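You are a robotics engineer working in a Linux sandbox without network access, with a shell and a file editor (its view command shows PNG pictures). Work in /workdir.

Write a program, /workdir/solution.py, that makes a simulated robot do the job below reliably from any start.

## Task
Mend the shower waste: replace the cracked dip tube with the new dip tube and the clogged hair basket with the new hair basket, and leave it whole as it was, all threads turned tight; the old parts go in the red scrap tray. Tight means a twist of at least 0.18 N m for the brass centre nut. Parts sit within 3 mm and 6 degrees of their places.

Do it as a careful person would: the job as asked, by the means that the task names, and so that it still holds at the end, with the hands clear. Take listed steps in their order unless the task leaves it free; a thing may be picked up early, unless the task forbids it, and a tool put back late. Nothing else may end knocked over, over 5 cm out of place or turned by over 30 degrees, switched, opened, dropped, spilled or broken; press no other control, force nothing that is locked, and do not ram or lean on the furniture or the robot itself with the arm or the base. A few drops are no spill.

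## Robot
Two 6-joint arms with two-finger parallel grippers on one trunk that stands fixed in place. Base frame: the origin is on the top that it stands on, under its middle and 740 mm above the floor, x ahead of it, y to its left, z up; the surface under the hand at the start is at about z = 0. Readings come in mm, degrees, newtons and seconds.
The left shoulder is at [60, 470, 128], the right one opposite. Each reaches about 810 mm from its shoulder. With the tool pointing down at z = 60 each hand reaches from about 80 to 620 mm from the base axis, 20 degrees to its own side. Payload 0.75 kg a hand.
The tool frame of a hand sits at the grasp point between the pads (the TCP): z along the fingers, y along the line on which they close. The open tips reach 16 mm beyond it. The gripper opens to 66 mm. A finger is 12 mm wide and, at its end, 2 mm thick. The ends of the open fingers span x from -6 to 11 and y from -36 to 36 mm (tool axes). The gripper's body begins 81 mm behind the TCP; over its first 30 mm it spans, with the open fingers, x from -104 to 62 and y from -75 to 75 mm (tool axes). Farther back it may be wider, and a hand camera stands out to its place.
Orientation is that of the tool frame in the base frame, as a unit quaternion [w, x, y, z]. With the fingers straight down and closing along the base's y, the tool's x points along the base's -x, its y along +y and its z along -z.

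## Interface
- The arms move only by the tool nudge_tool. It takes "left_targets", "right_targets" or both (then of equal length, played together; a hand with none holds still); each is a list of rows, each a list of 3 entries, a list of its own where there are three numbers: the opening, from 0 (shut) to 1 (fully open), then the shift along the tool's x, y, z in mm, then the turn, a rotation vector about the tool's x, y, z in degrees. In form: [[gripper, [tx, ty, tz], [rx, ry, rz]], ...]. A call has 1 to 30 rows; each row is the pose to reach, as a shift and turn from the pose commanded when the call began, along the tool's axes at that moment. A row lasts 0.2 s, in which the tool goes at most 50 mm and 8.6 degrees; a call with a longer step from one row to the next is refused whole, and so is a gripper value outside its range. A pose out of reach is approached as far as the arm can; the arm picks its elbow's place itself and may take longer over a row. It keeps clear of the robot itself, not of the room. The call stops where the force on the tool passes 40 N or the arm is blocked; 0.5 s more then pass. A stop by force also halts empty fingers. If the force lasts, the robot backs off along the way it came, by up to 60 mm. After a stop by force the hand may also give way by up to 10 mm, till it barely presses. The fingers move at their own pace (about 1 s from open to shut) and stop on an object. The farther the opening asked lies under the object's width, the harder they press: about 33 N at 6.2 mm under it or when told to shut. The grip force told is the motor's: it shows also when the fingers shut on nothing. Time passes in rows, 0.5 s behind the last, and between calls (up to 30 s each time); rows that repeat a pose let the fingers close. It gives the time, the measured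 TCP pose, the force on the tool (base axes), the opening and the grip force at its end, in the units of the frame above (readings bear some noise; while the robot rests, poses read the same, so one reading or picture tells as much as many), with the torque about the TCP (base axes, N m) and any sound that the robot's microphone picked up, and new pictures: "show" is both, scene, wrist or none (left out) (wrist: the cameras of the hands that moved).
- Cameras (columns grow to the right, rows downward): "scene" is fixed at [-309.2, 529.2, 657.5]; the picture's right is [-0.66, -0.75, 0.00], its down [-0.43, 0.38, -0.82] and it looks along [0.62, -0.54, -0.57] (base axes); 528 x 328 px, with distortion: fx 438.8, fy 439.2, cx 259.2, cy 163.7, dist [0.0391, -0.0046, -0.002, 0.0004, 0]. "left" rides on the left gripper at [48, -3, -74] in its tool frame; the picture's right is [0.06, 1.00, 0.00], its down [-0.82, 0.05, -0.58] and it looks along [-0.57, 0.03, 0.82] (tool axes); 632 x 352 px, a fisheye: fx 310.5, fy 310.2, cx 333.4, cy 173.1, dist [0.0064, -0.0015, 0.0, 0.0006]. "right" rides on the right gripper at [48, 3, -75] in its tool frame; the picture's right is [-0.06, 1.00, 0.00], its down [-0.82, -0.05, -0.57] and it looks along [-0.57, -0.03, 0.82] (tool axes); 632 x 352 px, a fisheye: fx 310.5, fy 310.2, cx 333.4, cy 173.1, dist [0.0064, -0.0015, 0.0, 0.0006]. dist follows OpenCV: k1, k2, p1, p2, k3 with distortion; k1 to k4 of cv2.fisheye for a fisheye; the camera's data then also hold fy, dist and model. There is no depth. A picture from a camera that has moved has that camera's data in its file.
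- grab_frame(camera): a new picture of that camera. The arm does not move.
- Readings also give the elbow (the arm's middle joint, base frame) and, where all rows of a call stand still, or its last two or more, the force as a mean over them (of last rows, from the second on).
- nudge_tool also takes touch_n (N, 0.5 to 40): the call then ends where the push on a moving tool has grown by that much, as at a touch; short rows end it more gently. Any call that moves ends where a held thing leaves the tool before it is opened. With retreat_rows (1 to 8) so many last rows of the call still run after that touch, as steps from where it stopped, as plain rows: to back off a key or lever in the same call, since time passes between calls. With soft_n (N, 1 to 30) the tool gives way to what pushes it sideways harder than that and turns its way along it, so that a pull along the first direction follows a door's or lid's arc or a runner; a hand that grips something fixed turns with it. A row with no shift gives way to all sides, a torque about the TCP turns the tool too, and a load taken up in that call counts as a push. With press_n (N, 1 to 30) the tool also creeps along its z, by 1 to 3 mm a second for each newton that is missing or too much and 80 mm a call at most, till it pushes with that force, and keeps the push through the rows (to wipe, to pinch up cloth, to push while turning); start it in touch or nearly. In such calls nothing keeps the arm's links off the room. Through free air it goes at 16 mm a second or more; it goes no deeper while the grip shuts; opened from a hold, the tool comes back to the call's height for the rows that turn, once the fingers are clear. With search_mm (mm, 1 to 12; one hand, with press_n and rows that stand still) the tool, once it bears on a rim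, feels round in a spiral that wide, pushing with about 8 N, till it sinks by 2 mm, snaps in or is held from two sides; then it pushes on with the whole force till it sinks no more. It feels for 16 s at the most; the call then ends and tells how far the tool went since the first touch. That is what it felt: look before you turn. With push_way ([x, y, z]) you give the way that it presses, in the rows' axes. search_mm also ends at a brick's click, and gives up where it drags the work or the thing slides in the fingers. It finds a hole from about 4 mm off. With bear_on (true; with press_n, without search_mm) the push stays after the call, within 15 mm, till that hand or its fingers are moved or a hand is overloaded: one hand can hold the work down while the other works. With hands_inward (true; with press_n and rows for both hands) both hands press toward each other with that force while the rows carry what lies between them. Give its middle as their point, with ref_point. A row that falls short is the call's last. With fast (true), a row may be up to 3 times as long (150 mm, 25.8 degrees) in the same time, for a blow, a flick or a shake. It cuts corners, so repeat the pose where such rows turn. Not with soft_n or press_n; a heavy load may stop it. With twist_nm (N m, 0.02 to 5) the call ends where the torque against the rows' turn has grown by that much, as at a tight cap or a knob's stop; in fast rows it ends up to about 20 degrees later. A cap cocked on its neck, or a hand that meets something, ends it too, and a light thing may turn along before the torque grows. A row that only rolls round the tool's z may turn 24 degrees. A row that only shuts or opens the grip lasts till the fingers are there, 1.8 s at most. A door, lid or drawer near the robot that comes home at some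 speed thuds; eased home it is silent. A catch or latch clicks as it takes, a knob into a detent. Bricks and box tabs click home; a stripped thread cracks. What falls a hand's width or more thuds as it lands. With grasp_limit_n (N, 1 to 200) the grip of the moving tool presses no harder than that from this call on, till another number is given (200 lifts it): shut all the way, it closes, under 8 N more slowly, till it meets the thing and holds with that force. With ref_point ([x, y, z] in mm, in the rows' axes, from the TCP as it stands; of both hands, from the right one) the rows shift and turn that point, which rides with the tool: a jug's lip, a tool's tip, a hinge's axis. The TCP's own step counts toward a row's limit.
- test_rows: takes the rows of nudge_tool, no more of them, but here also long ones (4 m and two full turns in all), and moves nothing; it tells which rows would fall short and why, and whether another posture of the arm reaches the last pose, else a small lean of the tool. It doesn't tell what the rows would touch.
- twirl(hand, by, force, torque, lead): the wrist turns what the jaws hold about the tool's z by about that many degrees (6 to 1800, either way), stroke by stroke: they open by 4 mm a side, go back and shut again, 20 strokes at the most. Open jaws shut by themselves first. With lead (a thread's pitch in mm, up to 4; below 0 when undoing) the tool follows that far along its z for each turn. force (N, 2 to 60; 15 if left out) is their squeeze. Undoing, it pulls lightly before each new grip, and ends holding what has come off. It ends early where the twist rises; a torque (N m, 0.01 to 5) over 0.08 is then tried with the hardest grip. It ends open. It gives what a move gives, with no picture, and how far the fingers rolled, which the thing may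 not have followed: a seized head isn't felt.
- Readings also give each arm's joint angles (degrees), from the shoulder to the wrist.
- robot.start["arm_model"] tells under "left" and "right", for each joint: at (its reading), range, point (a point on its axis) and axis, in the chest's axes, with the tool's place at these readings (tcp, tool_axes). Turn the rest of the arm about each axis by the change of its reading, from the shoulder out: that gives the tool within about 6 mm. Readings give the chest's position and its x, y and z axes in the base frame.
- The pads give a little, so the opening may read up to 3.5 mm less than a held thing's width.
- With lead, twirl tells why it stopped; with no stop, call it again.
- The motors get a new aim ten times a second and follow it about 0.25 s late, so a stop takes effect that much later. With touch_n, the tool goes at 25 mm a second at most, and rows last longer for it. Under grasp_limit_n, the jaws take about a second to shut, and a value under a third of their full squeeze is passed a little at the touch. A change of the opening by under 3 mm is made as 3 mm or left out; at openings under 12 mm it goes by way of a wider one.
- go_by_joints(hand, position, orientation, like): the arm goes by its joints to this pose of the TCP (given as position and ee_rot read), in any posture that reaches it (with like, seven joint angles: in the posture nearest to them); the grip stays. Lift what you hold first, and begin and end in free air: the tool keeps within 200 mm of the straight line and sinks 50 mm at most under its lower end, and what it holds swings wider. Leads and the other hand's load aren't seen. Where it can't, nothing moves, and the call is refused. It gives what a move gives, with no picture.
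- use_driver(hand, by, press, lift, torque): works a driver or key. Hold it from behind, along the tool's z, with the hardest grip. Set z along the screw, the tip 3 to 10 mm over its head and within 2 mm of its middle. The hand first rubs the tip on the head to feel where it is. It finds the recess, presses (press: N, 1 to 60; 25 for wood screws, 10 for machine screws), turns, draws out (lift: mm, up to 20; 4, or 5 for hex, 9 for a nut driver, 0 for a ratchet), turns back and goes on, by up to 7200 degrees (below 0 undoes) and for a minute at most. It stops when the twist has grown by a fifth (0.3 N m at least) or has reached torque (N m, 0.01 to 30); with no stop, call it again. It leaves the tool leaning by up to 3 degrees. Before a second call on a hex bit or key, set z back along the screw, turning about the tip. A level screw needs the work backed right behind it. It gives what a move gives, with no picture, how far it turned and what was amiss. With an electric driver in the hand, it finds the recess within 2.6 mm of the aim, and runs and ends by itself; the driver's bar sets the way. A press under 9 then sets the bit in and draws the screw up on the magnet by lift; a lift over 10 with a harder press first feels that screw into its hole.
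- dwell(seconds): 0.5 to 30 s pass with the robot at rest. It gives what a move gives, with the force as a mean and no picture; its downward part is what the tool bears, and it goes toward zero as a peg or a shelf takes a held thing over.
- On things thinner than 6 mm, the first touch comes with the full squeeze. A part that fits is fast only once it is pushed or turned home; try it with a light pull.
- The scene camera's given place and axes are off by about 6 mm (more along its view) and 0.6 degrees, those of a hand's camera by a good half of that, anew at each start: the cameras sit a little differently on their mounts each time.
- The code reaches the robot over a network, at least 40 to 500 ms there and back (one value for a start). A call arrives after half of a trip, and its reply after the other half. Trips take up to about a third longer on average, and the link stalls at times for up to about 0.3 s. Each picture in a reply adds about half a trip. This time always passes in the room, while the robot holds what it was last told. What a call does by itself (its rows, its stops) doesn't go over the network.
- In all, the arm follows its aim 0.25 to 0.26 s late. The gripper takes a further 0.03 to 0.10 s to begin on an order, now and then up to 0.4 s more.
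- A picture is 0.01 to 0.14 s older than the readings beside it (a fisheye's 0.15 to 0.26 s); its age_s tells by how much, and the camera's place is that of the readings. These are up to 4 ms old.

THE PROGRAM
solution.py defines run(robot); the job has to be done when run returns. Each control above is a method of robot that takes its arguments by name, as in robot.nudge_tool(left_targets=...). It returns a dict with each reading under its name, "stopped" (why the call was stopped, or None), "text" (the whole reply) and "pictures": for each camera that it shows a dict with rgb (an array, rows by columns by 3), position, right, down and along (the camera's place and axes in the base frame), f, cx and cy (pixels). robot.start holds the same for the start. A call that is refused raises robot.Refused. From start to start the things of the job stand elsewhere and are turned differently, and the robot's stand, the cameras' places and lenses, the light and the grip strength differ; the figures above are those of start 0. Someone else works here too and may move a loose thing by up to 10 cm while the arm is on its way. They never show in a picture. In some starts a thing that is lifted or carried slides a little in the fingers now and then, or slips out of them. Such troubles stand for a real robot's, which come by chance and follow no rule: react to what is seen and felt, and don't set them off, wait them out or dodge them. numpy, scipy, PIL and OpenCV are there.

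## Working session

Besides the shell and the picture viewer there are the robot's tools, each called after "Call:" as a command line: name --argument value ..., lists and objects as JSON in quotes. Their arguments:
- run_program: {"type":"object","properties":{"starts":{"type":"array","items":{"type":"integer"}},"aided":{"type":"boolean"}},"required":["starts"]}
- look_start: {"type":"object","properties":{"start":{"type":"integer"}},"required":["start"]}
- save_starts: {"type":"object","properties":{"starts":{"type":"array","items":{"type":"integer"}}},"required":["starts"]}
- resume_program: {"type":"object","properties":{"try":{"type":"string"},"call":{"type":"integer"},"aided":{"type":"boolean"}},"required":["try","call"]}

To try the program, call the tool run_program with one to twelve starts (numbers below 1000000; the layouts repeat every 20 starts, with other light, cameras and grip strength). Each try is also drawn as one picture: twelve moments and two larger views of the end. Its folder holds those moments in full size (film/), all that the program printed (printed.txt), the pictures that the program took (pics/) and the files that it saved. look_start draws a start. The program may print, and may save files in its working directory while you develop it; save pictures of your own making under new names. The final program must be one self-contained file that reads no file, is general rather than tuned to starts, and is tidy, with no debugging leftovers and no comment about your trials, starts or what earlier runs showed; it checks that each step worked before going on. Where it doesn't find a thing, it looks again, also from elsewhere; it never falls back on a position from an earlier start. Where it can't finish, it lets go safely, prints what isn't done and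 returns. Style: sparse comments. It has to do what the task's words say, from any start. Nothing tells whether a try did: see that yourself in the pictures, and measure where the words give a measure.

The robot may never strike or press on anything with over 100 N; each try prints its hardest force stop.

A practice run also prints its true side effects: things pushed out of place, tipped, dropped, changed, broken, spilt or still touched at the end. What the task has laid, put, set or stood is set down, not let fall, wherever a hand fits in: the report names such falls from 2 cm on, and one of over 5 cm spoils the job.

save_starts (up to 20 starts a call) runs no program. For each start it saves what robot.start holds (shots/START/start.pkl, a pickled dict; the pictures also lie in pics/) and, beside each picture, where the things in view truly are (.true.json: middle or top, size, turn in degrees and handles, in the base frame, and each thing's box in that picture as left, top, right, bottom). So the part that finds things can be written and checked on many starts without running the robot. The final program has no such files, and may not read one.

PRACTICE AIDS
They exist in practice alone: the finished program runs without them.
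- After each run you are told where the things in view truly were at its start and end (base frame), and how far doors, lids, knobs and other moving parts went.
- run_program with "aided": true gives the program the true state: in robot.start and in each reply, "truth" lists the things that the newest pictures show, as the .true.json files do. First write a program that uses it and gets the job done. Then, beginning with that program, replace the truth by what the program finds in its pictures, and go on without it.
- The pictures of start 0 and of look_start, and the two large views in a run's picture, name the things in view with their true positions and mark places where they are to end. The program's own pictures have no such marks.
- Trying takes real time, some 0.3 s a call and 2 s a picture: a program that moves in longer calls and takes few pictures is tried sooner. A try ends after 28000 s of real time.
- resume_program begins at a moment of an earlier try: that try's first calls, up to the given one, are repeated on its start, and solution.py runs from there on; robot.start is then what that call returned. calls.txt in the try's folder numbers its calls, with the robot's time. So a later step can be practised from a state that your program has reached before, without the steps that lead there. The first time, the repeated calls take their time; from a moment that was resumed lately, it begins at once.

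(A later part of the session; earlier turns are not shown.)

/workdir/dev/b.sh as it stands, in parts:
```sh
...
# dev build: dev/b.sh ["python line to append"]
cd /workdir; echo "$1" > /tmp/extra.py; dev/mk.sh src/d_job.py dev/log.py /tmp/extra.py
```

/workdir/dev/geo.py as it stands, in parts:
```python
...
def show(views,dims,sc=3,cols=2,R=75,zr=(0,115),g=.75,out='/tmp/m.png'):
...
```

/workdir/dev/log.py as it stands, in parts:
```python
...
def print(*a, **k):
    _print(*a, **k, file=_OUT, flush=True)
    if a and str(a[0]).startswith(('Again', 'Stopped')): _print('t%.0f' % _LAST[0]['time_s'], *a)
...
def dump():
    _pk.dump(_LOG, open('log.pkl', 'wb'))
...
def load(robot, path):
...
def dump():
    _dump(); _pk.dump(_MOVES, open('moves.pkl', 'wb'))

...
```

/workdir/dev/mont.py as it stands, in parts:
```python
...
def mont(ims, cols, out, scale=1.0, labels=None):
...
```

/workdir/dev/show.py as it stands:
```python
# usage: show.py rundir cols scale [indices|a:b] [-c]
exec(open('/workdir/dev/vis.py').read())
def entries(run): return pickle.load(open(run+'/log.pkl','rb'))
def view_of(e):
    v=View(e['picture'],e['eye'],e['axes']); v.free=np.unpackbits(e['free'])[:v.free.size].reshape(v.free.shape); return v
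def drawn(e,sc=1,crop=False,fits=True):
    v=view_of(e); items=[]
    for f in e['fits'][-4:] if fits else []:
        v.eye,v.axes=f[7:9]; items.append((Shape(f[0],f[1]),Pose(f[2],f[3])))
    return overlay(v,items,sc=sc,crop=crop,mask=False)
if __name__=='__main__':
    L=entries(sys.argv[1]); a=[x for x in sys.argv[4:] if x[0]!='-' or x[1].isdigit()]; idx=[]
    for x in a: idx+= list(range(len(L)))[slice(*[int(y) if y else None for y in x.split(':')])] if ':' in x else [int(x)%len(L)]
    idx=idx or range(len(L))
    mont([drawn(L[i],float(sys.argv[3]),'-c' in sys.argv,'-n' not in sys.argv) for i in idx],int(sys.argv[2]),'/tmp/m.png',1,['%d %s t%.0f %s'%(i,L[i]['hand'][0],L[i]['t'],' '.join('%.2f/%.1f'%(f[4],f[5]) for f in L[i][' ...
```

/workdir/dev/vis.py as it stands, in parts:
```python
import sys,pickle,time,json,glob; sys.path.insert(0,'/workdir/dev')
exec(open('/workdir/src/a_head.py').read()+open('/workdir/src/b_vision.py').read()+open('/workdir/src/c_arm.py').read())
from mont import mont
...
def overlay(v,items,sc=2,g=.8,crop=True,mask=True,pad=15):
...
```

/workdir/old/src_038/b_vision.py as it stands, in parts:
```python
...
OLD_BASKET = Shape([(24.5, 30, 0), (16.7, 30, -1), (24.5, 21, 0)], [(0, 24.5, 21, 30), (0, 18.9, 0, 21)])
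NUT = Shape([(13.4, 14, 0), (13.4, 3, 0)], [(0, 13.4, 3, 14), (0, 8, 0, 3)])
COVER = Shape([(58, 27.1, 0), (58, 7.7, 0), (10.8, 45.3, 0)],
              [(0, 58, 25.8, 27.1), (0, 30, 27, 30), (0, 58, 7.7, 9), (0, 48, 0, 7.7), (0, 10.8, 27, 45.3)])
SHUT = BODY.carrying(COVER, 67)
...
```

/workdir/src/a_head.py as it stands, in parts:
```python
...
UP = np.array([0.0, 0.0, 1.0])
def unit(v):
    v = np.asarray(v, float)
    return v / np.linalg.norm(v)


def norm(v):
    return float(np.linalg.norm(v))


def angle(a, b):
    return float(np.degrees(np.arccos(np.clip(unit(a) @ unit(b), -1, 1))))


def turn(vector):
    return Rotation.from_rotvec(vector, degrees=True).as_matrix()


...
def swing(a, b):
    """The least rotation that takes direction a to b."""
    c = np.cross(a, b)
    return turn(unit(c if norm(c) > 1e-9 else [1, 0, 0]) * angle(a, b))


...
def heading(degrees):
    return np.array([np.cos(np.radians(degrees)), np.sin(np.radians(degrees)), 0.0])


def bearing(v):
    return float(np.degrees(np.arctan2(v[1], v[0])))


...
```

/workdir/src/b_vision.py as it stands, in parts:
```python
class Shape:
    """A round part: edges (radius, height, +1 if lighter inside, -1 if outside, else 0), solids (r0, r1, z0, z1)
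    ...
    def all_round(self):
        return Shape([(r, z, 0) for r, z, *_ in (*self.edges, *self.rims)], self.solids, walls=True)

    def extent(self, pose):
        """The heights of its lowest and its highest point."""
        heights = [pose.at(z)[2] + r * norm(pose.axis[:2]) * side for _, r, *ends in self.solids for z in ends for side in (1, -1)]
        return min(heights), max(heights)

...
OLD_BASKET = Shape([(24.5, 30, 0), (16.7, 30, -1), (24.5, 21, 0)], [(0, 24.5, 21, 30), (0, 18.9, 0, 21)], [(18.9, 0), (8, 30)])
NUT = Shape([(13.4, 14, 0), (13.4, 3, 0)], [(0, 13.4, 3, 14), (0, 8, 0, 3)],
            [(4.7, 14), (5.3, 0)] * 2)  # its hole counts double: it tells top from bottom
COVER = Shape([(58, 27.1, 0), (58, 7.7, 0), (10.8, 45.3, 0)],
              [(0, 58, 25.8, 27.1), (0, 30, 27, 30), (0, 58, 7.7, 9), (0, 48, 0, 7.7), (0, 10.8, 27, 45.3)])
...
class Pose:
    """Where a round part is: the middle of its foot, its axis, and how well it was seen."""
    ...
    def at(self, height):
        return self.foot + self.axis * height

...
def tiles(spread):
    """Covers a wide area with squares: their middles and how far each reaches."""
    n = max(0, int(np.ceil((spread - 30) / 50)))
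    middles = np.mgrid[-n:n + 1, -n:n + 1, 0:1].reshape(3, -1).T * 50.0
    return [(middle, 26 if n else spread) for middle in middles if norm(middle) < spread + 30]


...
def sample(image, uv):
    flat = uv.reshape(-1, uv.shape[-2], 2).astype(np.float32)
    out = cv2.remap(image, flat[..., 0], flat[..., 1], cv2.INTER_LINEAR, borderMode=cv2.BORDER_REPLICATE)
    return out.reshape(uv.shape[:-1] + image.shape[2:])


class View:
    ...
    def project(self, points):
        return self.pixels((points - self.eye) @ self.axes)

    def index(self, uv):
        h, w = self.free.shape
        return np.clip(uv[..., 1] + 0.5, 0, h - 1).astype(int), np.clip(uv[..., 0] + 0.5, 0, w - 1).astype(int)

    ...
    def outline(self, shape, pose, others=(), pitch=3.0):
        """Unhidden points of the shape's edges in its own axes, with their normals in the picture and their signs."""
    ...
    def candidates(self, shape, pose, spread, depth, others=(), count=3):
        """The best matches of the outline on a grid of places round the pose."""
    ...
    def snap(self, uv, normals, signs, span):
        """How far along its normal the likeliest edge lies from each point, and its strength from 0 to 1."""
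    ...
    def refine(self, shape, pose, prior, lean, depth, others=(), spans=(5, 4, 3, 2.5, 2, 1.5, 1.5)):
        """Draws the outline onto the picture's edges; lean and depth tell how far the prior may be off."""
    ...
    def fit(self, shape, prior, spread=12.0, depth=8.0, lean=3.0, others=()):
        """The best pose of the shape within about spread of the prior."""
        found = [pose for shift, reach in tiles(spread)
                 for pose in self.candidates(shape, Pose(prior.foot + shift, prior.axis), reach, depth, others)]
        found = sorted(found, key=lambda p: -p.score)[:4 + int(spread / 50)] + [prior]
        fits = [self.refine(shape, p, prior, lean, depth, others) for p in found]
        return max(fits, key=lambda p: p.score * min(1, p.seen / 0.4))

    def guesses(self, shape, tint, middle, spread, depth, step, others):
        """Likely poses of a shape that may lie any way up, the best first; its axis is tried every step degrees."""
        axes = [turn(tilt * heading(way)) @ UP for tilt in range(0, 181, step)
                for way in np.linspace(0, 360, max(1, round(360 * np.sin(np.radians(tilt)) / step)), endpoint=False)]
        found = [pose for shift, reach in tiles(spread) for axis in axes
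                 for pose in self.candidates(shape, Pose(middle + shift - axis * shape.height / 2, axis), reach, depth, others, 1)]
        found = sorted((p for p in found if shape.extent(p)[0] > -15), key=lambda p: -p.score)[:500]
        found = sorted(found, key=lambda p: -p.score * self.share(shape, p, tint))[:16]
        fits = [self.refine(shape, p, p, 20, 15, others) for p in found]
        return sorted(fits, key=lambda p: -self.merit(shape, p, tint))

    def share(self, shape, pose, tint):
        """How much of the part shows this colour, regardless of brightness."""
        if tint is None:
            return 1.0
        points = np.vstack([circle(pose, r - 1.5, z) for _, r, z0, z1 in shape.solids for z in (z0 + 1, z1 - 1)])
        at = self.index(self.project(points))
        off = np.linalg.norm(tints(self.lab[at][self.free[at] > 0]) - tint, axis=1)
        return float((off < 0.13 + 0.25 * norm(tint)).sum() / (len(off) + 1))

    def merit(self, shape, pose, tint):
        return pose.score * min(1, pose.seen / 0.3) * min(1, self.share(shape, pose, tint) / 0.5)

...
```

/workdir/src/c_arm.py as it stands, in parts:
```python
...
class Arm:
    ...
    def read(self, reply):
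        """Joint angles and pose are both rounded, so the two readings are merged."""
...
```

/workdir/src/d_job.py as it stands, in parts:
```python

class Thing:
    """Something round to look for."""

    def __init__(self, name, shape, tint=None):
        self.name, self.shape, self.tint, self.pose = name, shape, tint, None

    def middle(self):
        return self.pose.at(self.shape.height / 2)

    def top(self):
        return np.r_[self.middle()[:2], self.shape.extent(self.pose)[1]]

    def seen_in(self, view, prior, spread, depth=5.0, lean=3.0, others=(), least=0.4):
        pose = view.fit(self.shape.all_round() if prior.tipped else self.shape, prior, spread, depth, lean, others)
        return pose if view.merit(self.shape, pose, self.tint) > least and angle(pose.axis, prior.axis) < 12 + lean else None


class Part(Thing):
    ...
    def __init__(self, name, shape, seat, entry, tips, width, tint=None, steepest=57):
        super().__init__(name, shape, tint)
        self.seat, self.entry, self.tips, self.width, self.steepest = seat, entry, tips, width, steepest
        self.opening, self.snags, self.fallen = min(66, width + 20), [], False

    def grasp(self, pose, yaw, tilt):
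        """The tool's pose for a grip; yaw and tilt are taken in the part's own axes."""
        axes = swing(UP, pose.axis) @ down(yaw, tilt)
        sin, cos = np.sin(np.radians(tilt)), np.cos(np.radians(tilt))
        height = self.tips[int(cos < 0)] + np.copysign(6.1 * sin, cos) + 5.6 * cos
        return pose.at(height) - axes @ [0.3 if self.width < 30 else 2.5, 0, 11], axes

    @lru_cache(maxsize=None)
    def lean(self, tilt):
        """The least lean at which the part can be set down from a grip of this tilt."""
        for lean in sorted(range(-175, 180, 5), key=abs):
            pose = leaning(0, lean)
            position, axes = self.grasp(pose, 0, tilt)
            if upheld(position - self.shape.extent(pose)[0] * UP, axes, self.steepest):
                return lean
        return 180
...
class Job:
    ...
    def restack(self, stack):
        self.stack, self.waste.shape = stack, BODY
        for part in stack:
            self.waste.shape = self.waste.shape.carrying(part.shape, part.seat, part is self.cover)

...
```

```bash
cd /workdir; cat > dev/t_boss.py <<'E'
exec(open('/workdir/dev/show.py').read().split("if __name__")[0])
near,wide=pickle.load(open('dev/cases.pkl','rb'))
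RING=Shape([(13.4,14,0),(13.4,3,0)],[(0,13.4,3,14)],walls=True)
def boss(v,pose):
    eye=(v.eye-pose.foot)@swing(UP,pose.axis); ways=np.array([heading(bearing(eye)+a) for a in range(-50,51,10)])
    prof=[]
    for r,z in ((11.5,3),(10.5,3),(9.3,3),(8,2.3),(8,1.5),(8,.7),(7.3,0),(6.5,0)):
        p=pose.foot+(r*ways+z*UP)@swing(UP,pose.axis).T
        prof.append(sample(v.lab,v.project(p)[None])[0,:,0])
    return np.array(prof)
ims=[]
for k,c in enumerate(near):
    if c['name']!='nut' or k in (17,30,45,46,47,48,49): continue
    V=[view_of(e) for e in c['views']]
    G=[g for v in V for g in v.guesses(RING,(0.05,.52),c['middle'],22,25,30,[])[:2]]
    R=[]
    for g in G:
        F=[v.fit(RING,g,4,5,8) for v in V]; R.append((np.mean([f.score for f in F]),F))
    sc,F=max(R,key=lambda r:r[0])
    print(k,c['truth']['tilt'],'%.2f'%sc,[round(angle(f.axis,UP)) for f in F])
    for v,f in zip(V,F):
        if (v.eye-f.foot)@f.axis>0: f=Pose(f.at(17),-f.axis)
        P=boss(v,f); print('    view %.0f'%angle(v.eye-f.foot,-f.axis),np.median(P,1).round())
        ims.append(cv2.resize(overlay(v,[(RING,f)],sc=3,mask=False),(150,150)))
mont(ims,12,'/tmp/m.png',1,['']*len(ims))
E
time python3 dev/t_boss.py
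```

```text
1 90 0.68 [90, 89, 90]
    view 72 [26. 25. 24. 23. 22. 21. 21. 21.]
    view 94 [50. 51. 50. 52. 43. 40. 40. 42.]
    view 80 [32. 29. 27. 24. 24. 23. 24. 24.]
5 119 0.71 [119, 119, 119]
    view 44 [39. 39. 40. 41. 41. 42. 42. 42.]
    view 70 [50. 50. 49. 49. 50. 49. 45. 41.]
    view 48 [36. 35. 34. 43. 44. 42. 46. 46.]
18 90 0.63 [84, 89, 89]
    view 90 [35. 35. 37. 34. 32. 32. 32. 32.]
    view 70 [29. 27. 26. 25. 19. 17. 22. 22.]
    view 78 [32. 29. 26. 24. 23. 23. 23. 23.]
19 180 0.75 [177, 178, 177]
    view 22 [49. 48. 47. 38. 37. 38. 44. 48.]
    view 24 [53. 53. 53. 42. 41. 42. 49. 55.]
    view 21 [93. 94. 94. 78. 74. 74. 85. 94.]
20 0 0.75 [178, 178, 177]
    view 23 [50. 50. 50. 50. 51. 51. 49. 43.]
    view 23 [61. 61. 61. 61. 61. 61. 60. 53.]
    view 23 [91. 92. 92. 93. 93. 93. 92. 83.]
21 0 0.73 [179, 179, 177]
    view 24 [49. 50. 50. 49. 49. 49. 48. 43.]
    view 24 [58. 58. 58. 57. 57. 57. 56. 49.]
    view 23 [98. 98. 98. 99. 99. 99. 98. 88.]
24 0 0.78 [179, 179, 179]
    view 28 [68. 68. 68. 68. 68. 68. 69. 57.]
    view 29 [49. 49. 49. 49. 50. 50. 50. 43.]
    view 28 [62. 62. 63. 63. 64. 64. 65. 53.]
31 0 0.73 [179, 179, 179]
    view 28 [78. 78. 79. 79. 79. 79. 77. 63.]
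    view 28 [51. 52. 52. 52. 52. 53. 53. 43.]
    view 28 [60. 61. 61. 62. 62. 62. 63. 48.]
39 0 0.74 [2, 1, 2]
    view 26 [51. 51. 51. 51. 51. 51. 50. 43.]
    view 27 [47. 46. 46. 46. 46. 46. 45. 39.]
    view 26 [95. 96. 96. 96. 96. 96. 95. 84.]
40 0 0.73 [2, 1, 2]
    view 26 [49. 49. 48. 48. 48. 48. 47. 41.]
    view 27 [48. 47. 47. 47. 47. 47. 46. 38.]
    view 26 [90. 91. 91. 91. 91. 91. 89. 79.]
41 180 0.77 [178, 179, 177]
    view 26 [58. 56. 55. 44. 41. 40. 51. 57.]
    view 28 [49. 49. 48. 39. 39. 38. 44. 47.]
    view 27 [91. 92. 92. 70. 67. 65. 81. 92.]
42 179 0.76 [2, 1, 2]
    view 26 [50. 49. 49. 42. 39. 40. 46. 49.]
    view 27 [45. 45. 43. 37. 36. 36. 42. 45.]
    view 25 [88. 88. 87. 67. 62. 63. 83. 92.]
43 180 0.76 [178, 179, 178]
    view 26 [51. 49. 49. 40. 38. 38. 46. 49.]
    view 28 [50. 49. 49. 43. 42. 42. 47. 49.]
    view 25 [92. 92. 91. 72. 66. 66. 86. 97.]
44 180 0.76 [2, 1, 2]
    view 26 [50. 49. 49. 41. 40. 41. 46. 50.]
    view 27 [50. 49. 48. 41. 40. 40. 45. 49.]
    view 25 [86. 87. 87. 69. 64. 64. 81. 90.]
50 90 0.56 [90, 90, 91]
    view 74 [23. 23. 23. 20. 20. 20. 21. 22.]
    view 86 [33. 30. 29. 22. 23. 20. 19. 19.]
    view 68 [25. 24. 24. 23. 22. 21. 20. 20.]
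real	0m54.930s
user	0m55.208s
sys	0m1.814s
```

View /tmp/m.png

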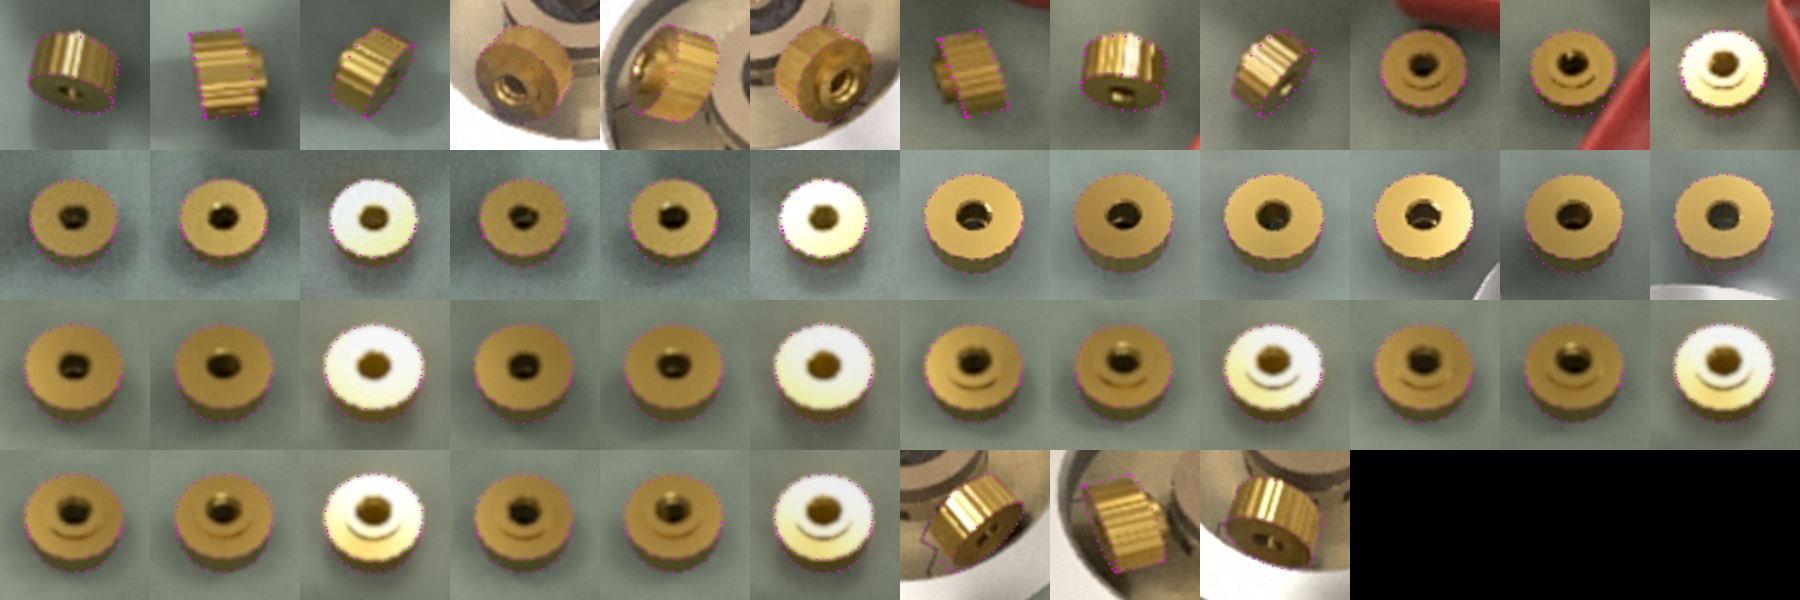

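```bash
cd /workdir; cat > dev/t_boss.py <<'E'
exec(open('/workdir/dev/show.py').read().split("if __name__")[0])
import os
near,wide=pickle.load(open('dev/cases.pkl','rb'))
RING=Shape([(13.4,14,0),(13.4,3,0)],[(0,13.4,3,14)],walls=True)
BOSS=Shape([(8,0,0)],NUT.solids)
def support(v,shape,pose):
    points,normals,signs=v.outline(shape,pose)
    if len(points)==0: return 0,0
    gap,strength=v.snap(v.project(pose.foot+points@swing(UP,pose.axis).T),normals,signs,1.5)
    return (strength*(abs(gap)<1.2)).sum(),len(points)
C=pickle.load(open('/tmp/ring.pkl','rb')) if os.path.exists('/tmp/ring.pkl') else {}
for k,c in enumerate(near):
    if c['name']!='nut' or k in (17,30,45,46,47,48,49): continue
    V=[view_of(e) for e in c['views']]
    if k not in C:
        G=[g for v in V for g in v.guesses(RING,(0.05,.52),c['middle'],22,25,30,[])[:2]]
        R=[]
        for g in G:
            F=[v.fit(RING,g,4,5,8) for v in V]; R.append((np.mean([f.score for f in F]),F))
        C[k]=[(f.foot,f.axis) for f in max(R,key=lambda r:r[0])[1]]
    F=[Pose(*f) for f in C[k]]
    out=[]
    for flip in (0,1):
        P=[Pose(f.at(17),-f.axis) if flip else f for f in F]
        S=np.array([support(v,BOSS,p) for v,p in zip(V,P)])
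        out.append('tilt %3.0f %-36s net %5.1f'%(angle(P[0].axis,UP),' '.join('%.1f/%d'%tuple(s) for s in S),(S@[1,-.25]).sum()))
    print('%2d %3d'%(k,c['truth']['tilt']),' | '.join(out))
pickle.dump(C,open('/tmp/ring.pkl','wb'))
E
time python3 dev/t_boss.py
```

```text
 1  90 tilt  90 7.0/26 0.1/26 5.9/26                 net  -6.5 | tilt  90 8.8/9 8.6/15 9.8/15                  net  17.5
 5 119 tilt 119 9.1/32 24.8/32 16.4/32               net  26.3 | tilt  61 0.0/0 8.5/9 0.0/0                    net   6.3
18  90 tilt  84 12.0/24 7.8/8 10.8/12                net  19.6 | tilt  96 0.0/14 9.2/23 8.6/24                 net   2.6
19 180 tilt 177 10.7/23 11.0/23 8.5/23               net  12.9 | tilt   3 0.0/0 0.0/0 0.0/0                    net   0.0
20   0 tilt 178 0.7/24 1.0/24 1.6/24                 net -14.7 | tilt   2 0.0/0 0.0/0 0.0/0                    net   0.0
21   0 tilt 179 0.6/24 0.9/24 0.3/24                 net -16.2 | tilt   1 0.0/0 0.0/0 0.0/0                    net   0.0
24   0 tilt 179 0.3/34 1.0/34 0.8/34                 net -23.5 | tilt   1 0.0/0 0.0/0 0.0/0                    net   0.0
31   0 tilt 179 2.7/33 1.2/33 0.9/33                 net -20.0 | tilt   1 0.0/0 0.0/0 0.0/0                    net   0.0
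39   0 tilt   2 0.0/0 0.0/0 0.0/0                    net   0.0 | tilt 178 0.7/32 0.7/32 0.4/33                 net -22.4
40   0 tilt   2 0.0/0 0.0/0 0.0/0                    net   0.0 | tilt 178 0.8/33 0.5/32 2.2/33                 net -21.0
41 180 tilt 178 10.7/32 9.2/32 13.6/32               net   9.5 | tilt   2 0.0/0 0.0/0 0.0/0                    net   0.0
42 179 tilt   2 0.0/0 0.0/0 0.0/0                    net   0.0 | tilt 178 8.3/32 9.9/33 12.2/33                net   5.9
43 180 tilt 178 8.8/33 9.4/33 11.1/33                net   4.6 | tilt   2 0.0/0 0.0/0 0.0/0                    net   0.0
44 180 tilt   2 0.0/0 0.0/0 0.0/0                    net   0.0 | tilt 178 8.1/33 8.3/33 12.0/33                net   3.7
50  90 tilt  90 15.7/34 2.3/33 8.6/33                net   1.5 | tilt  90 7.6/13 12.5/19 5.9/7                 net  16.2
real	0m51.797s
user	0m52.304s
sys	0m1.732s
```

```bash
cd /workdir; cp -r src old/src_041; python3 - <<'E'
p='src/a_head.py'; s=open(p).read()
s=s.replace("""NUT = Shape([(13.4, 14, 0), (13.4, 3, 0)], [(0, 13.4, 3, 14), (0, 8, 0, 3)],
            [(4.7, 14), (5.3, 0)] * 2)  # its hole counts double: it tells top from bottom
""","""NUT = Shape([(13.4, 14, 0), (13.4, 3, 0)], [(0, 13.4, 3, 14), (0, 8, 0, 3)])
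BOSS = Shape([(8, 0, 0)], NUT.solids)
""")
open(p,'w').write(s)
p='src/b_vision.py'; s=open(p).read()
a=s.index("    def guesses("); b=s.index("    def share(")
s=s[:a]+'''    def guesses(self, thing, middle, spread, depth, step, others):
        """Likely poses of a thing that may be tipped, the best first; its axis is tried every step degrees."""
        shape = thing.shape.all_round()
        axes = [turn(tilt * heading(way)) @ UP for tilt in range(0, thing.tumble + 1, step)
                for way in np.linspace(0, 360, max(1, round(360 * np.sin(np.radians(tilt)) / step)), endpoint=False)]
        found = [pose for shift, reach in tiles(spread) for axis in axes
                 for pose in self.candidates(shape, Pose(middle + shift - axis * shape.height / 2, axis), reach, depth, (), 1)]
        found = sorted((p for p in found if shape.extent(p)[0] > -15), key=lambda p: -p.score)[:500]
        found = sorted(found, key=lambda p: -p.score * self.share(shape, p, thing.tint) * self.bare(shape, p, others))[:16]
        fits = [self.refine(shape, p, p, 20, 15, others) for p in found]
        return sorted(fits, key=lambda p: -self.merit(thing, p) * self.bare(shape, p, others))

    def bare(self, shape, pose, others):
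        """Less than 1 where the others would hide most of the shape."""
        return min(1, 2 * len(self.outline(shape, pose, others, 7.0)[0]) / (len(self.outline(shape, pose, (), 7.0)[0]) + 1))

    def support(self, shape, pose):
        """Above 0 where the picture bears out the shape's edges as they are, below 0 where it does not."""
        points, normals, signs = self.outline(shape, pose)
        if not len(points):
            return 0.0
        gap, strength = self.snap(self.project(pose.foot + points @ swing(UP, pose.axis).T), normals, signs, 1.5)
        return float((strength * (abs(gap) < 1.2) - 0.16).sum())

'''+s[b:]
s=s.replace("""    def merit(self, shape, pose, tint):
        return pose.score * min(1, pose.seen / 0.3) * min(1, self.share(shape, pose, tint) / 0.5)""","""    def merit(self, thing, pose):
        return pose.score * min(1, pose.seen / 0.3) * min(1, self.share(thing.shape, pose, thing.tint) / 0.5)""")
open(p,'w').write(s)
p='src/d_job.py'; s=open(p).read()
s=s.replace("view.merit(self.shape, pose, self.tint) > least","view.merit(self, pose) > least")
s=s.replace("""        self.opening, self.snags, self.fallen = min(66, width + 20), [], False
""","""        self.opening, self.snags, self.fallen = min(66, width + 20), [], False
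        self.tumble = 40 if shape is COVER else 180

    def made_out(self, views, middle, others):
        \"\"\"The pose, any way up, that suits all these views best, and its merit.\"\"\"
        shape, best = self.shape.all_round(), (0.0, None)
        for guess in [guess for view in views for guess in view.guesses(self, middle, 22, 25, 30, others)[:3]]:
            fits = [view.fit(shape, guess, 4, 5, 8, others) for view in views]
            merits = [view.merit(self, fit) * view.bare(shape, fit, others) for view, fit in zip(views, fits)]
            k = np.argmax(merits)
            if self.shape is NUT and sum(view.support(BOSS, fit) - view.support(BOSS, Pose(fit.at(17), -fit.axis))
                                         for view, fit in zip(views, fits)) < 0:
                fits[k] = Pose(fits[k].at(17), -fits[k].axis)
            best = max(best, (np.mean(merits), fits[k]), key=lambda entry: entry[0])
            if DEBUG is not None: DEBUG.append((np.mean(merits), fits[k], merits))
        return best
""")
s=s.replace("class Thing:","DEBUG = None\nclass Thing:")
open(p,'w').write(s)
E
cat > dev/t_case.py <<'E'
import sys,io,contextlib
exec(open('/workdir/dev/show.py').read().split("if __name__")[0])
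exec(open('/workdir/src/d_job.py').read())
import unittest.mock as mk
near,wide=pickle.load(open('dev/cases.pkl','rb'))
with mk.patch.dict(globals(),Arm=lambda *a:None): J=Job(None)
def setup(c):
    J.restack([getattr(J,n) for n in c['stack']]); J.waste.pose=Pose(c['waste'])
    return next(p for p in J.parts if p.name==c['name']),[(J.waste.shape,J.waste.pose)]
def pick(a): return [int(x) for x in a.split(',')] if ',' in a else list(range(200))[slice(*[int(y) if y else None for y in a.split(':')])]
if __name__=='__main__' and sys.argv[1]=='near':
    for k in pick(sys.argv[2]):
        if k>=len(near): break
        c=near[k]; part,others=setup(c); DEBUG=[]; t0=time.time()
        m,p=part.made_out([view_of(e) for e in c['views']],c['middle'],others)
        off=norm(c['middle']-c['truth']['centre'])
        if p is None: print(k,c['name'],'None','off %.0f'%off); continue
        alt=max([d for d in DEBUG if angle(d[1].axis,p.axis)>30 or norm(d[1].foot-p.foot)>15],key=lambda d:d[0],default=None)
        e=p.at(part.shape.height/2)-c['truth']['centre']; ok=abs(angle(p.axis,UP)-c['truth']['tilt'])<7 and norm(e)<15
        print('%2d %-14s true %3d off %3.0f | %s %.2f tilt %3.0f err %s | alt %s  %.0fs'%(k,c['name'],c['truth']['tilt'],off,'ok ' if ok else 'BAD',m,angle(p.axis,UP),e.round(),alt and '%.2f tilt %.0f'%(alt[0],angle(alt[1].axis,UP)),time.time()-t0),flush=True)
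E
(OMP_NUM_THREADS=1 python3 dev/t_case.py near 0::2 > /tmp/n0.txt & OMP_NUM_THREADS=1 python3 dev/t_case.py near 1::2 > /tmp/n1.txt; wait); sort -n /tmp/n0.txt /tmp/n1.txt
```

```text
Traceback (most recent call last):
Traceback (most recent call last):
  File "/workdir/dev/t_case.py", line 14, in <module>
    c=near[k]; part,others=setup(c); DEBUG=[]; t0=time.time()
                           ~~~~~^^^
  File "/workdir/dev/t_case.py", line 8, in setup
    J.restack([getattr(J,n) for n in c['stack']]); J.waste.pose=Pose(c['waste'])
    ^
NameError: name 'J' is not defined
  File "/workdir/dev/t_case.py", line 14, in <module>
    c=near[k]; part,others=setup(c); DEBUG=[]; t0=time.time()
                           ~~~~~^^^
  File "/workdir/dev/t_case.py", line 8, in setup
    J.restack([getattr(J,n) for n in c['stack']]); J.waste.pose=Pose(c['waste'])
    ^
NameError: name 'J' is not defined
```

```bash
cd /workdir; sed -i 's/^with mk.patch.dict.*/_A=Arm; Arm=lambda *a:None; J=Job(None); Arm=_A/; /^import unittest/d' dev/t_case.py
(OMP_NUM_THREADS=1 python3 dev/t_case.py near 0::2 > /tmp/n0.txt & OMP_NUM_THREADS=1 python3 dev/t_case.py near 1::2 > /tmp/n1.txt; wait); sort -n /tmp/n0.txt /tmp/n1.txt
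```

```text
 0 clogged basket true  25 off   9 | ok  0.75 tilt  25 err [ 9. -1. -0.] | alt 0.41 tilt 159  11s
 2 new basket     true  24 off   9 | ok  0.79 tilt  24 err [ 7.  3. -0.] | alt 0.38 tilt 154  13s
 4 new tube       true  10 off   9 | ok  0.68 tilt   9 err [ 1. -1. -1.] | alt 0.29 tilt 172  21s
 6 clogged basket true  77 off   9 | ok  0.69 tilt  77 err [6. 3. 0.] | alt 0.27 tilt 155  11s
 8 new tube       true  21 off   9 | ok  0.48 tilt  21 err [ 3.  5. -1.] | alt 0.36 tilt 175  22s
10 clogged basket true  77 off   9 | ok  0.63 tilt  77 err [-9.  2. -2.] | alt 0.30 tilt 96  8s
12 new tube       true  26 off   9 | ok  0.69 tilt  26 err [-9.  0. -3.] | alt 0.30 tilt 31  22s
14 new tube       true   0 off   3 | ok  0.69 tilt   1 err [ 1. -1. -0.] | alt 0.39 tilt 180  25s
16 cover          true   0 off  15 | ok  0.63 tilt   0 err [ 8. -1.  0.] | alt 0.41 tilt 27  7sTraceback (most recent call last):
  File "/workdir/dev/t_case.py", line 14, in <module>
    m,p=part.made_out([view_of(e) for e in c['views']],c['middle'],others)
        ~~~~~~~~~~~~~^^^^^^^^^^^^^^^^^^^^^^^^^^^^^^^^^^^^^^^^^^^^^^^^^^^^^
  File "<string>", line 38, in made_out
  File "<string>", line 38, in <genexpr>
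NameError: name 'BOSS' is not defined
Traceback (most recent call last):
  File "/workdir/dev/t_case.py", line 14, in <module>
    m,p=part.made_out([view_of(e) for e in c['views']],c['middle'],others)
        ~~~~~~~~~~~~~^^^^^^^^^^^^^^^^^^^^^^^^^^^^^^^^^^^^^^^^^^^^^^^^^^^^^
  File "<string>", line 38, in made_out
  File "<string>", line 38, in <genexpr>
NameError: name 'BOSS' is not defined
```

```bash
cd /workdir; grep -n "NUT = " -A2 src/a_head.py src/b_vision.py; tail -3 src/a_head.py; head -5 src/b_vision.py
```

```text
src/b_vision.py:35:NUT = Shape([(13.4, 14, 0), (13.4, 3, 0)], [(0, 13.4, 3, 14), (0, 8, 0, 3)],
src/b_vision.py-36-            [(4.7, 14), (5.3, 0)] * 2)  # its hole counts double: it tells top from bottom
src/b_vision.py-37-COVER = Shape([(58, 27.1, 0), (58, 7.7, 0), (10.8, 45.3, 0)],
    return turn(-tilt * heading(yaw + 90)) @ frame(-UP, heading(yaw + 90))


class Shape:
    """A round part: edges (radius, height, +1 if lighter inside, -1 if outside, else 0), solids (r0, r1, z0, z1)
    and further rims (radius, height) that show when it is tipped."""

    def __init__(self, edges, solids, rims=(), walls=False):
```

```bash
cd /workdir; python3 - <<'E'
p='src/b_vision.py'; s=open(p).read()
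old="""NUT = Shape([(13.4, 14, 0), (13.4, 3, 0)], [(0, 13.4, 3, 14), (0, 8, 0, 3)],
            [(4.7, 14), (5.3, 0)] * 2)  # its hole counts double: it tells top from bottom
"""
assert old in s
s=s.replace(old,"""NUT = Shape([(13.4, 14, 0), (13.4, 3, 0)], [(0, 13.4, 3, 14), (0, 8, 0, 3)])
BOSS = Shape([(8, 0, 0)], NUT.solids)
""")
open(p,'w').write(s)
E
(OMP_NUM_THREADS=1 python3 dev/t_case.py near 0::2 > /tmp/n0.txt & OMP_NUM_THREADS=1 python3 dev/t_case.py near 1::2 > /tmp/n1.txt; wait); sort -n /tmp/n0.txt /tmp/n1.txt
```

```text
 0 clogged basket true  25 off   9 | ok  0.75 tilt  25 err [ 9. -1. -0.] | alt 0.41 tilt 159  12s
 1 nut            true  90 off   9 | ok  0.68 tilt  91 err [ 7.  3. -3.] | alt 0.34 tilt 121  4s
 2 new basket     true  24 off   9 | ok  0.79 tilt  24 err [ 7.  3. -0.] | alt 0.38 tilt 154  13s
 3 cracked tube   true 180 off   9 | ok  0.70 tilt 180 err [-1. -2. -1.] | alt 0.42 tilt 0  27s
 4 new tube       true  10 off   9 | ok  0.68 tilt   9 err [ 1. -1. -1.] | alt 0.29 tilt 172  22s
 5 nut            true 119 off   9 | BAD 0.47 tilt 154 err [-5.  3.  1.] | alt 0.42 tilt 165  5s
 6 clogged basket true  77 off   9 | ok  0.69 tilt  77 err [6. 3. 0.] | alt 0.27 tilt 155  11s
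 7 cracked tube   true  20 off   9 | ok  0.68 tilt  20 err [ 3.  1. -1.] | alt 0.32 tilt 173  27s
 8 new tube       true  21 off   9 | ok  0.48 tilt  21 err [ 3.  5. -1.] | alt 0.36 tilt 175  22s
 9 cracked tube   true 180 off   9 | ok  0.72 tilt 180 err [-3. -2. -1.] | alt 0.43 tilt 0  25s
10 clogged basket true  77 off   9 | ok  0.63 tilt  77 err [-9.  2. -2.] | alt 0.30 tilt 96  8s
11 cracked tube   true 166 off   9 | ok  0.65 tilt 166 err [-10.   2.   1.] | alt 0.33 tilt 8  27s
12 new tube       true  26 off   9 | ok  0.69 tilt  26 err [-9.  0. -3.] | alt 0.30 tilt 31  23s
13 new basket     true  19 off   9 | ok  0.78 tilt  21 err [-10.   2.  -1.] | alt None  11s
14 new tube       true   0 off   3 | ok  0.69 tilt   1 err [ 1. -1. -0.] | alt 0.39 tilt 180  25s
15 new tube       true   0 off   2 | ok  0.69 tilt   0 err [ 2.  1. -3.] | alt 0.31 tilt 29  22s
16 cover          true   0 off  15 | ok  0.63 tilt   0 err [ 8. -1.  0.] | alt 0.41 tilt 27  6s
17 nut            true  90 off 127 | BAD 0.45 tilt 145 err [ 64. 109.  67.] | alt 0.35 tilt 152  4s
18 nut            true  90 off  26 | ok  0.64 tilt  89 err [11.  1. -3.] | alt None  2s
19 nut            true 180 off  12 | ok  0.74 tilt 178 err [11.  4. -0.] | alt 0.51 tilt 149  3s
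20 nut            true   0 off   9 | ok  0.64 tilt   2 err [-9.  2. -2.] | alt 0.40 tilt 26  4s
21 nut            true   0 off   9 | ok  0.63 tilt   2 err [-8.  1. -2.] | alt 0.39 tilt 46  3s
22 new basket     true   0 off  10 | ok  0.74 tilt   1 err [-9.  1. -0.] | alt 0.34 tilt 29  12s
23 cover          true   0 off  17 | ok  0.63 tilt   0 err [ 1.  0. -0.] | alt None  5s
24 nut            true   0 off   4 | ok  0.77 tilt   1 err [ 5.  0. -0.] | alt 0.49 tilt 28  5s
25 clogged basket true   0 off   4 | ok  0.80 tilt   1 err [3. 1. 0.] | alt 0.41 tilt 177  9s
26 clogged basket true   0 off   4 | ok  0.79 tilt   1 err [3. 1. 0.] | alt None  10s
27 cracked tube   true   0 off   6 | ok  0.67 tilt   1 err [ 3. -0.  0.] | alt 0.39 tilt 30  13s
28 new basket     true   0 off   3 | ok  0.76 tilt   1 err [ 3.  1. -0.] | alt 0.35 tilt 177  11s
29 new basket     true   0 off   5 | ok  0.87 tilt   0 err [ 4. -0.  0.] | alt 0.36 tilt 60  9s
30 nut            true   0 off  55 | BAD 0.19 tilt  91 err [25. 10. 27.] | alt 0.13 tilt 22  5s
31 nut            true   0 off   5 | ok  0.72 tilt   1 err [ 4. -0.  0.] | alt 0.47 tilt 29  5s
32 cover          true   0 off  66 | BAD 0.16 tilt   5 err [ 43. -37.  14.] | alt 0.14 tilt 30  5s
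33 cover          true   0 off  12 | ok  0.60 tilt   1 err [11. -2. -2.] | alt None  4s
34 cover          true   0 off   4 | ok  0.61 tilt   0 err [ 2. -3. -1.] | alt 0.23 tilt 27  4s
35 clogged basket true   0 off   3 | ok  0.71 tilt   0 err [1. 0. 0.] | alt 0.30 tilt 75  10s
36 cover          true   0 off   8 | ok  0.63 tilt   1 err [-5.  3. -0.] | alt 0.41 tilt 25  6s
37 cover          true   0 off   6 | ok  0.63 tilt   0 err [ 5. -1. -2.] | alt 0.23 tilt 27  4s
38 cover          true   0 off   6 | ok  0.60 tilt   0 err [ 6. -1. -2.] | alt None  4s
39 nut            true   0 off   7 | ok  0.56 tilt   2 err [ 6.  5. -1.] | alt 0.34 tilt 53  5s
40 nut            true   0 off   9 | ok  0.63 tilt   1 err [ 5.  5. -1.] | alt 0.43 tilt 31  5s
41 nut            true 180 off  73 | BAD 0.73 tilt 179 err [-17.  43. -67.] | alt 0.40 tilt 123  5s
42 nut            true 179 off  65 | BAD 0.76 tilt 179 err [  6.   4. -66.] | alt 0.51 tilt 31  5s
43 nut            true 180 off   7 | ok  0.76 tilt 179 err [ 5.  4. -2.] | alt 0.42 tilt 127  5s
44 nut            true 180 off   7 | ok  0.76 tilt 179 err [ 4.  5. -2.] | alt 0.42 tilt 150  5s
45 nut None off 76
46 nut            true  90 off  23 | BAD 0.48 tilt 149 err [30. 19. 11.] | alt 0.47 tilt 144  4s
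47 nut None off 66
48 nut            true  90 off  54 | BAD 0.40 tilt 179 err [22.  2. 35.] | alt 0.37 tilt 24  6s
49 nut None off 74
50 nut            true  90 off  11 | ok  0.66 tilt  91 err [ 0. -2. -2.] | alt 0.43 tilt 179  5s
```

```bash
cd /workdir; cat > /tmp/d.py <<'E'
import sys; sys.argv=['','x']
exec(open('/workdir/dev/t_case.py').read())
C=pickle.load(open('/tmp/ring.pkl','rb'))
for k,kk in ((5,5),(46,50)):
    c=near[k]; part,others=setup(c); V=[view_of(e) for e in c['views']]; sh=NUT.all_round(); p=Pose(*C[kk][0])
    print(k,p.at(7),c['middle'],c['waste'])
    for v in V:
        f=v.fit(sh,p,4,5,8,others); print('  true: sc %.2f seen %.2f share %.2f bare %.2f'%(f.score,f.seen,v.share(sh,f,part.tint),v.bare(sh,f,others)),f.at(7),round(angle(f.axis,UP)))
        for step in (30,20):
            G=v.guesses(part,c['middle'],22,25,step,others)
            print('    ',step,[(round(v.merit(part,g),2),round(norm(g.at(8.5)-p.at(8.5))),round(min(angle(g.axis,p.axis),angle(g.axis,-p.axis)))) for g in G[:6]])
        cand=v.candidates(sh,p,6,6,(),1)[0]; print('     cand at true axis',cand.score)
E
python3 /tmp/d.py
```

```text
5 [299.48 -79.12  68.46] [310. -86.  75.] [330.73 -64.46   0.12]
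  true: sc 0.70 seen 1.00 share 0.97 bare 1.00 [299.5  -79.03  68.2 ] 119
     30 [(0.51, 39, 20), (0.49, 2, 70), (0.45, 5, 72), (0.38, 5, 56), (0.37, 4, 55), (0.36, 34, 22)]
     20 [(0.61, 3, 44), (0.5, 2, 71), (0.45, 4, 45), (0.45, 5, 72), (0.43, 1, 84), (0.42, 1, 82)]
     cand at true axis 201.02325581395348
  true: sc 0.72 seen 1.00 share 0.97 bare 1.00 [299.65 -79.51  69.16] 119
     30 [(0.42, 31, 42), (0.42, 18, 36), (0.36, 40, 48), (0.36, 9, 26), (0.35, 43, 43), (0.34, 41, 58)]
     20 [(0.72, 1, 1), (0.57, 10, 10), (0.5, 1, 48), (0.49, 2, 52), (0.4, 40, 76), (0.39, 27, 71)]
     cand at true axis 186.10526315789474
  true: sc 0.69 seen 1.00 share 0.96 bare 1.00 [299.94 -79.08  67.67] 119
     30 [(0.41, 8, 36), (0.41, 36, 70), (0.41, 9, 35), (0.39, 4, 36), (0.38, 34, 70), (0.32, 33, 26)]
     20 [(0.69, 2, 2), (0.47, 2, 83), (0.44, 35, 70), (0.41, 6, 36), (0.4, 10, 31), (0.39, 8, 63)]
     cand at true axis 196.70454545454547
46 [259.25 -41.57  75.08] [274.82 -23.16  51.26] [293.2  -17.06   0.05]
  true: sc 0.55 seen 1.00 share 0.99 bare 1.00 [259.24 -40.35  75.05] 90
     30 [(0.47, 13, 82), (0.47, 16, 79), (0.45, 12, 75), (0.42, 12, 65), (0.42, 22, 11), (0.37, 9, 35)]
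     20 [(0.56, 7, 1), (0.55, 10, 1), (0.55, 10, 1), (0.53, 11, 1), (0.52, 11, 1), (0.51, 14, 46)]
     cand at true axis 169.97619047619048
  true: sc 0.64 seen 1.00 share 1.00 bare 1.00 [264.85 -43.71  72.54] 91
     30 [(0.59, 43, 69), (0.46, 39, 87), (0.41, 39, 73), (0.4, 40, 73), (0.41, 44, 61), (0.0, 34, 51)]
     20 [(0.61, 37, 88), (0.46, 42, 79), (0.45, 43, 68), (0.44, 39, 84), (0.44, 41, 52), (0.44, 42, 68)]
     cand at true axis 167.75
  true: sc 0.67 seen 1.00 share 1.00 bare 1.00 [263.71 -42.34  68.94] 89
     30 [(0.49, 40, 59), (0.49, 10, 57), (0.46, 36, 47), (0.45, 14, 26), (0.44, 38, 63), (0.43, 39, 59)]
     20 [(0.72, 9, 2), (0.72, 9, 2), (0.7, 9, 2), (0.57, 11, 47), (0.56, 11, 47), (0.46, 11, 50)]
     cand at true axis 178.72093023255815
```

```bash
cd /workdir; python3 - <<'E'
p='src/d_job.py'; s=open(p).read()
s=s.replace("self.tumble = 40 if shape is COVER else 180","self.tumble, self.step = {COVER: (30, 30), NUT: (100, 20)}.get(shape, (180, 30))")
s=s.replace("view.guesses(self, middle, 22, 25, 30, others)","view.guesses(self, middle, 22, 25, self.step, others)")
open(p,'w').write(s)
E
cat >> dev/t_case.py <<'E'
if __name__=='__main__' and sys.argv[1]=='wide':
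    sel=[k for k,c in enumerate(wide) if c['name']=='nut' or c['truth']['tilt']>5 or norm((c['truth']['centre']-c['waste'])[:2])<80] if sys.argv[2]!='all' else range(len(wide))
    for k in sel[int(sys.argv[3])::2]:
        c=wide[k]; part,others=setup(c); t0=time.time(); v=view_of(c['view']); T=np.array(c['truth']['centre'],float); h=part.shape.height/2
        up=v.fit(part.shape,Pose(c['point']*[1,1,0]+2*UP),170,8,4)
        G=v.guesses(part,c['point'],150,45,int(part.step*1.25),others)
        def tag(p):
            d=p.at(h)-T; ray=unit(T-v.eye); return '%.2f%s'%(v.merit(part,p),'*' if norm(d)<28 else '~' if norm(np.cross(d,ray))<22 else ' ')
        print('%2d %-7s %-14s tilt %3d r %3.0f z %2.0f d %3.0f | up %s | %s | %.0fs'%(k,c['src'],c['name'],c['truth']['tilt'],norm((T-c['waste'])[:2]),T[2],norm((T-c['point'])[:2]),tag(up),' '.join(tag(g) for g in G[:6]),time.time()-t0),flush=True)
E
(OMP_NUM_THREADS=1 timeout 560 python3 dev/t_case.py wide sel 0 > /tmp/n0.txt & OMP_NUM_THREADS=1 timeout 560 python3 dev/t_case.py wide sel 1 > /tmp/n1.txt; wait); sort -n /tmp/n0.txt /tmp/n1.txt
```

```text
 0 039_20  cover          tilt   0 r   9 z 91 d  77 | up 0.35~ | 0.65* 0.65* 0.65* 0.65* 0.33  0.33  | 2s
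 2 039_20  clogged basket tilt   0 r   9 z 60 d   9 | up 0.33~ | 0.67* 0.38  0.38~ 0.35~ 0.35~ 0.34~ | 9s
 3 039_20  clogged basket tilt  25 r  36 z 79 d  84 | up 0.29~ | 0.70* 0.69* 0.65* 0.55~ 0.55~ 0.46* | 9s
10 039_21  nut            tilt  90 r 111 z 14 d  25 | up 0.33  | 0.62* 0.62* 0.52* 0.50* 0.49* 0.48* | 5s
11 039_21  clogged basket tilt   0 r   7 z 60 d  84 | up 0.36~ | 0.40~ 0.40* 0.38* 0.37* 0.37* 0.36* | 9s
13 039_21  cracked tube   tilt   0 r   7 z 42 d  91 | up 0.47* | 0.46* 0.43~ 0.42* 0.41~ 0.39~ 0.38~ | 27s
18 039_21  new basket     tilt  24 r  28 z 79 d  28 | up 0.26~ | 0.80* 0.80* 0.77* 0.77* 0.77* 0.76* | 12s
19 039_23  nut            tilt   0 r 186 z  7 d   9 | up 0.69* | 0.77* 0.75* 0.75* 0.72* 0.67* 0.62* | 5s
20 039_23  nut            tilt   0 r 187 z  7 d   3 | up 0.70* | 0.78* 0.76* 0.74* 0.71* 0.66* 0.63* | 4s
21 039_23  nut            tilt   0 r 187 z  7 d   2 | up 0.66* | 0.79* 0.78* 0.76* 0.72* 0.68* 0.68* | 5s
23 039_23  cracked tube   tilt 180 r 368 z 24 d 103 | up 0.39* | 0.36* 0.34* 0.33* 0.31  0.31  0.30~ | 28s
24 039_23  new tube       tilt  10 r 163 z 36 d  43 | up 0.80* | 0.83* 0.58* 0.50* 0.49* 0.39* 0.37* | 26s
25 039_23  new basket     tilt   0 r   1 z 21 d   1 | up 0.78* | 0.35~ 0.34~ 0.32~ 0.32~ 0.32~ 0.31~ | 11s
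28 039_24  nut            tilt 119 r  31 z 69 d  16 | up 0.35  | 0.66* 0.65* 0.63* 0.63* 0.62* 0.60* | 5s
31 039_24  cracked tube   tilt   0 r   7 z 42 d   5 | up 0.51* | 0.64* 0.41~ 0.41* 0.39* 0.37* 0.36* | 26s
32 039_24  cracked tube   tilt   0 r   7 z 42 d  90 | up 0.51* | 0.54* 0.47~ 0.43  0.40  0.38  0.37* | 29s
39 039_25  clogged basket tilt  77 r 256 z 27 d  30 | up 0.21* | 0.53* 0.40  0.40  0.32  0.32* 0.32* | 10s
40 039_25  cracked tube   tilt  20 r  27 z 92 d  62 | up 0.24~ | 0.41~ 0.37~ 0.37* 0.36~ 0.36* 0.35~ | 27s
48 039_27  new tube       tilt  21 r  25 z 92 d  11 | up 0.22~ | 0.43* 0.39* 0.38* 0.38~ 0.35~ 0.34  | 25s
50 039_27  new basket     tilt   4 r  13 z 89 d  89 | up 0.27~ | 0.75* 0.75* 0.49* 0.39* 0.32~ 0.31* | 10s
54 039_29  nut            tilt   0 r 189 z  7 d  15 | up 0.60* | 0.74* 0.70* 0.61* 0.61* 0.61* 0.57* | 5s
55 039_29  nut            tilt   0 r 192 z  7 d   3 | up 0.61* | 0.77* 0.76* 0.76* 0.75* 0.58* 0.57* | 5s
57 039_29  cracked tube   tilt   0 r   2 z 42 d   3 | up 0.59* | 0.75* 0.50* 0.49* 0.43* 0.40* 0.37* | 26s
58 039_29  cracked tube   tilt 180 r 251 z 28 d  53 | up 0.49* | 0.42* 0.38* 0.36~ 0.33* 0.31~ 0.30~ | 29s
63 039_30  cover          tilt   0 r  12 z 91 d  87 | up 0.33  | 0.72* 0.72* 0.72* 0.40* 0.29  0.26  | 2s
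65 039_30  clogged basket tilt   0 r  11 z 60 d  86 | up 0.38~ | 0.48* 0.38* 0.37* 0.36~ 0.36~ 0.35~ | 11s
67 039_30  clogged basket tilt  77 r 130 z 23 d  47 | up 0.38  | 0.47  0.46  0.42  0.40  0.39  0.36  | 10s
68 039_30  cracked tube   tilt 166 r 181 z 29 d  93 | up 0.26* | 0.71* 0.34* 0.29  0.26~ 0.26  0.26  | 30s
70 039_30  new tube       tilt  26 r 295 z 52 d  65 | up 0.32  | 0.83* 0.82* 0.82* 0.82* 0.65* 0.64* | 25s
71 039_30  new basket     tilt  19 r 174 z 24 d  71 | up 0.73* | 0.78* 0.75* 0.74* 0.73* 0.73* 0.54* | 11s
74 041_0   cover          tilt   0 r   9 z 91 d  76 | up 0.31~ | 0.63* 0.63* 0.63* 0.63* 0.34  0.26  | 2s
75 041_1   nut            tilt  90 r 133 z 13 d  29 | up 0.39  | 0.52  0.51  0.51* 0.51* 0.43  0.40  | 5s
76 041_1   nut            tilt 180 r 147 z  7 d  34 | up 0.60* | 0.81* 0.80* 0.78* 0.78* 0.76* 0.72* | 5s
77 041_10  nut            tilt   0 r 122 z  7 d   9 | up 0.61* | 0.81* 0.79* 0.77* 0.75* 0.73* 0.71* | 6s
78 041_10  nut            tilt   0 r 122 z  7 d  11 | up 0.58* | 0.81* 0.80* 0.77* 0.76* 0.75* 0.72* | 5s
80 041_11  cover          tilt   0 r   1 z 91 d  79 | up 0.31~ | 0.69* 0.69* 0.69* 0.69* 0.34  0.22  | 2s
81 041_14  nut            tilt   0 r 245 z  7 d   9 | up 0.69* | 0.77* 0.76* 0.73* 0.68* 0.68* 0.68* | 5s
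84 041_14  cracked tube   tilt   0 r   4 z 42 d   5 | up 0.55* | 0.45* 0.40* 0.38* 0.36* 0.35  0.37  | 35s
86 041_14  new basket     tilt   0 r   4 z 60 d   4 | up 0.36~ | 0.85* 0.55* 0.44* 0.42* 0.41* 0.39~ | 12s
87 041_14  nut            tilt   0 r 263 z  7 d   3 | up 0.71* | 0.78* 0.77* 0.76* 0.67* 0.66* 0.65* | 5s
90 041_3   clogged basket tilt   0 r   0 z 60 d   2 | up 0.34~ | 0.67* 0.36~ 0.36~ 0.33~ 0.31~ 0.31~ | 14s
91 041_4   cover          tilt   0 r   6 z 91 d  93 | up 0.33~ | 0.62* 0.61* 0.32* 0.32  0.30  0.24~ | 2s
94 041_7   nut            tilt   0 r 192 z  7 d   8 | up 0.58* | 0.79* 0.77* 0.75* 0.74* 0.71* 0.67* | 5s
95 041_7   nut            tilt   0 r 194 z  7 d  12 | up 0.58* | 0.80* 0.77* 0.75* 0.75* 0.73* 0.67* | 5s
96 041_9   nut            tilt  90 r  34 z 68 d  36 | up 0.37  | 0.60* 0.59* 0.58* 0.50  0.44  0.43~ | 5s
97 041_9   nut            tilt  90 r  34 z 68 d  30 | up 0.43  | 0.57* 0.57* 0.50* 0.50* 0.43* 0.42* | 5s
```

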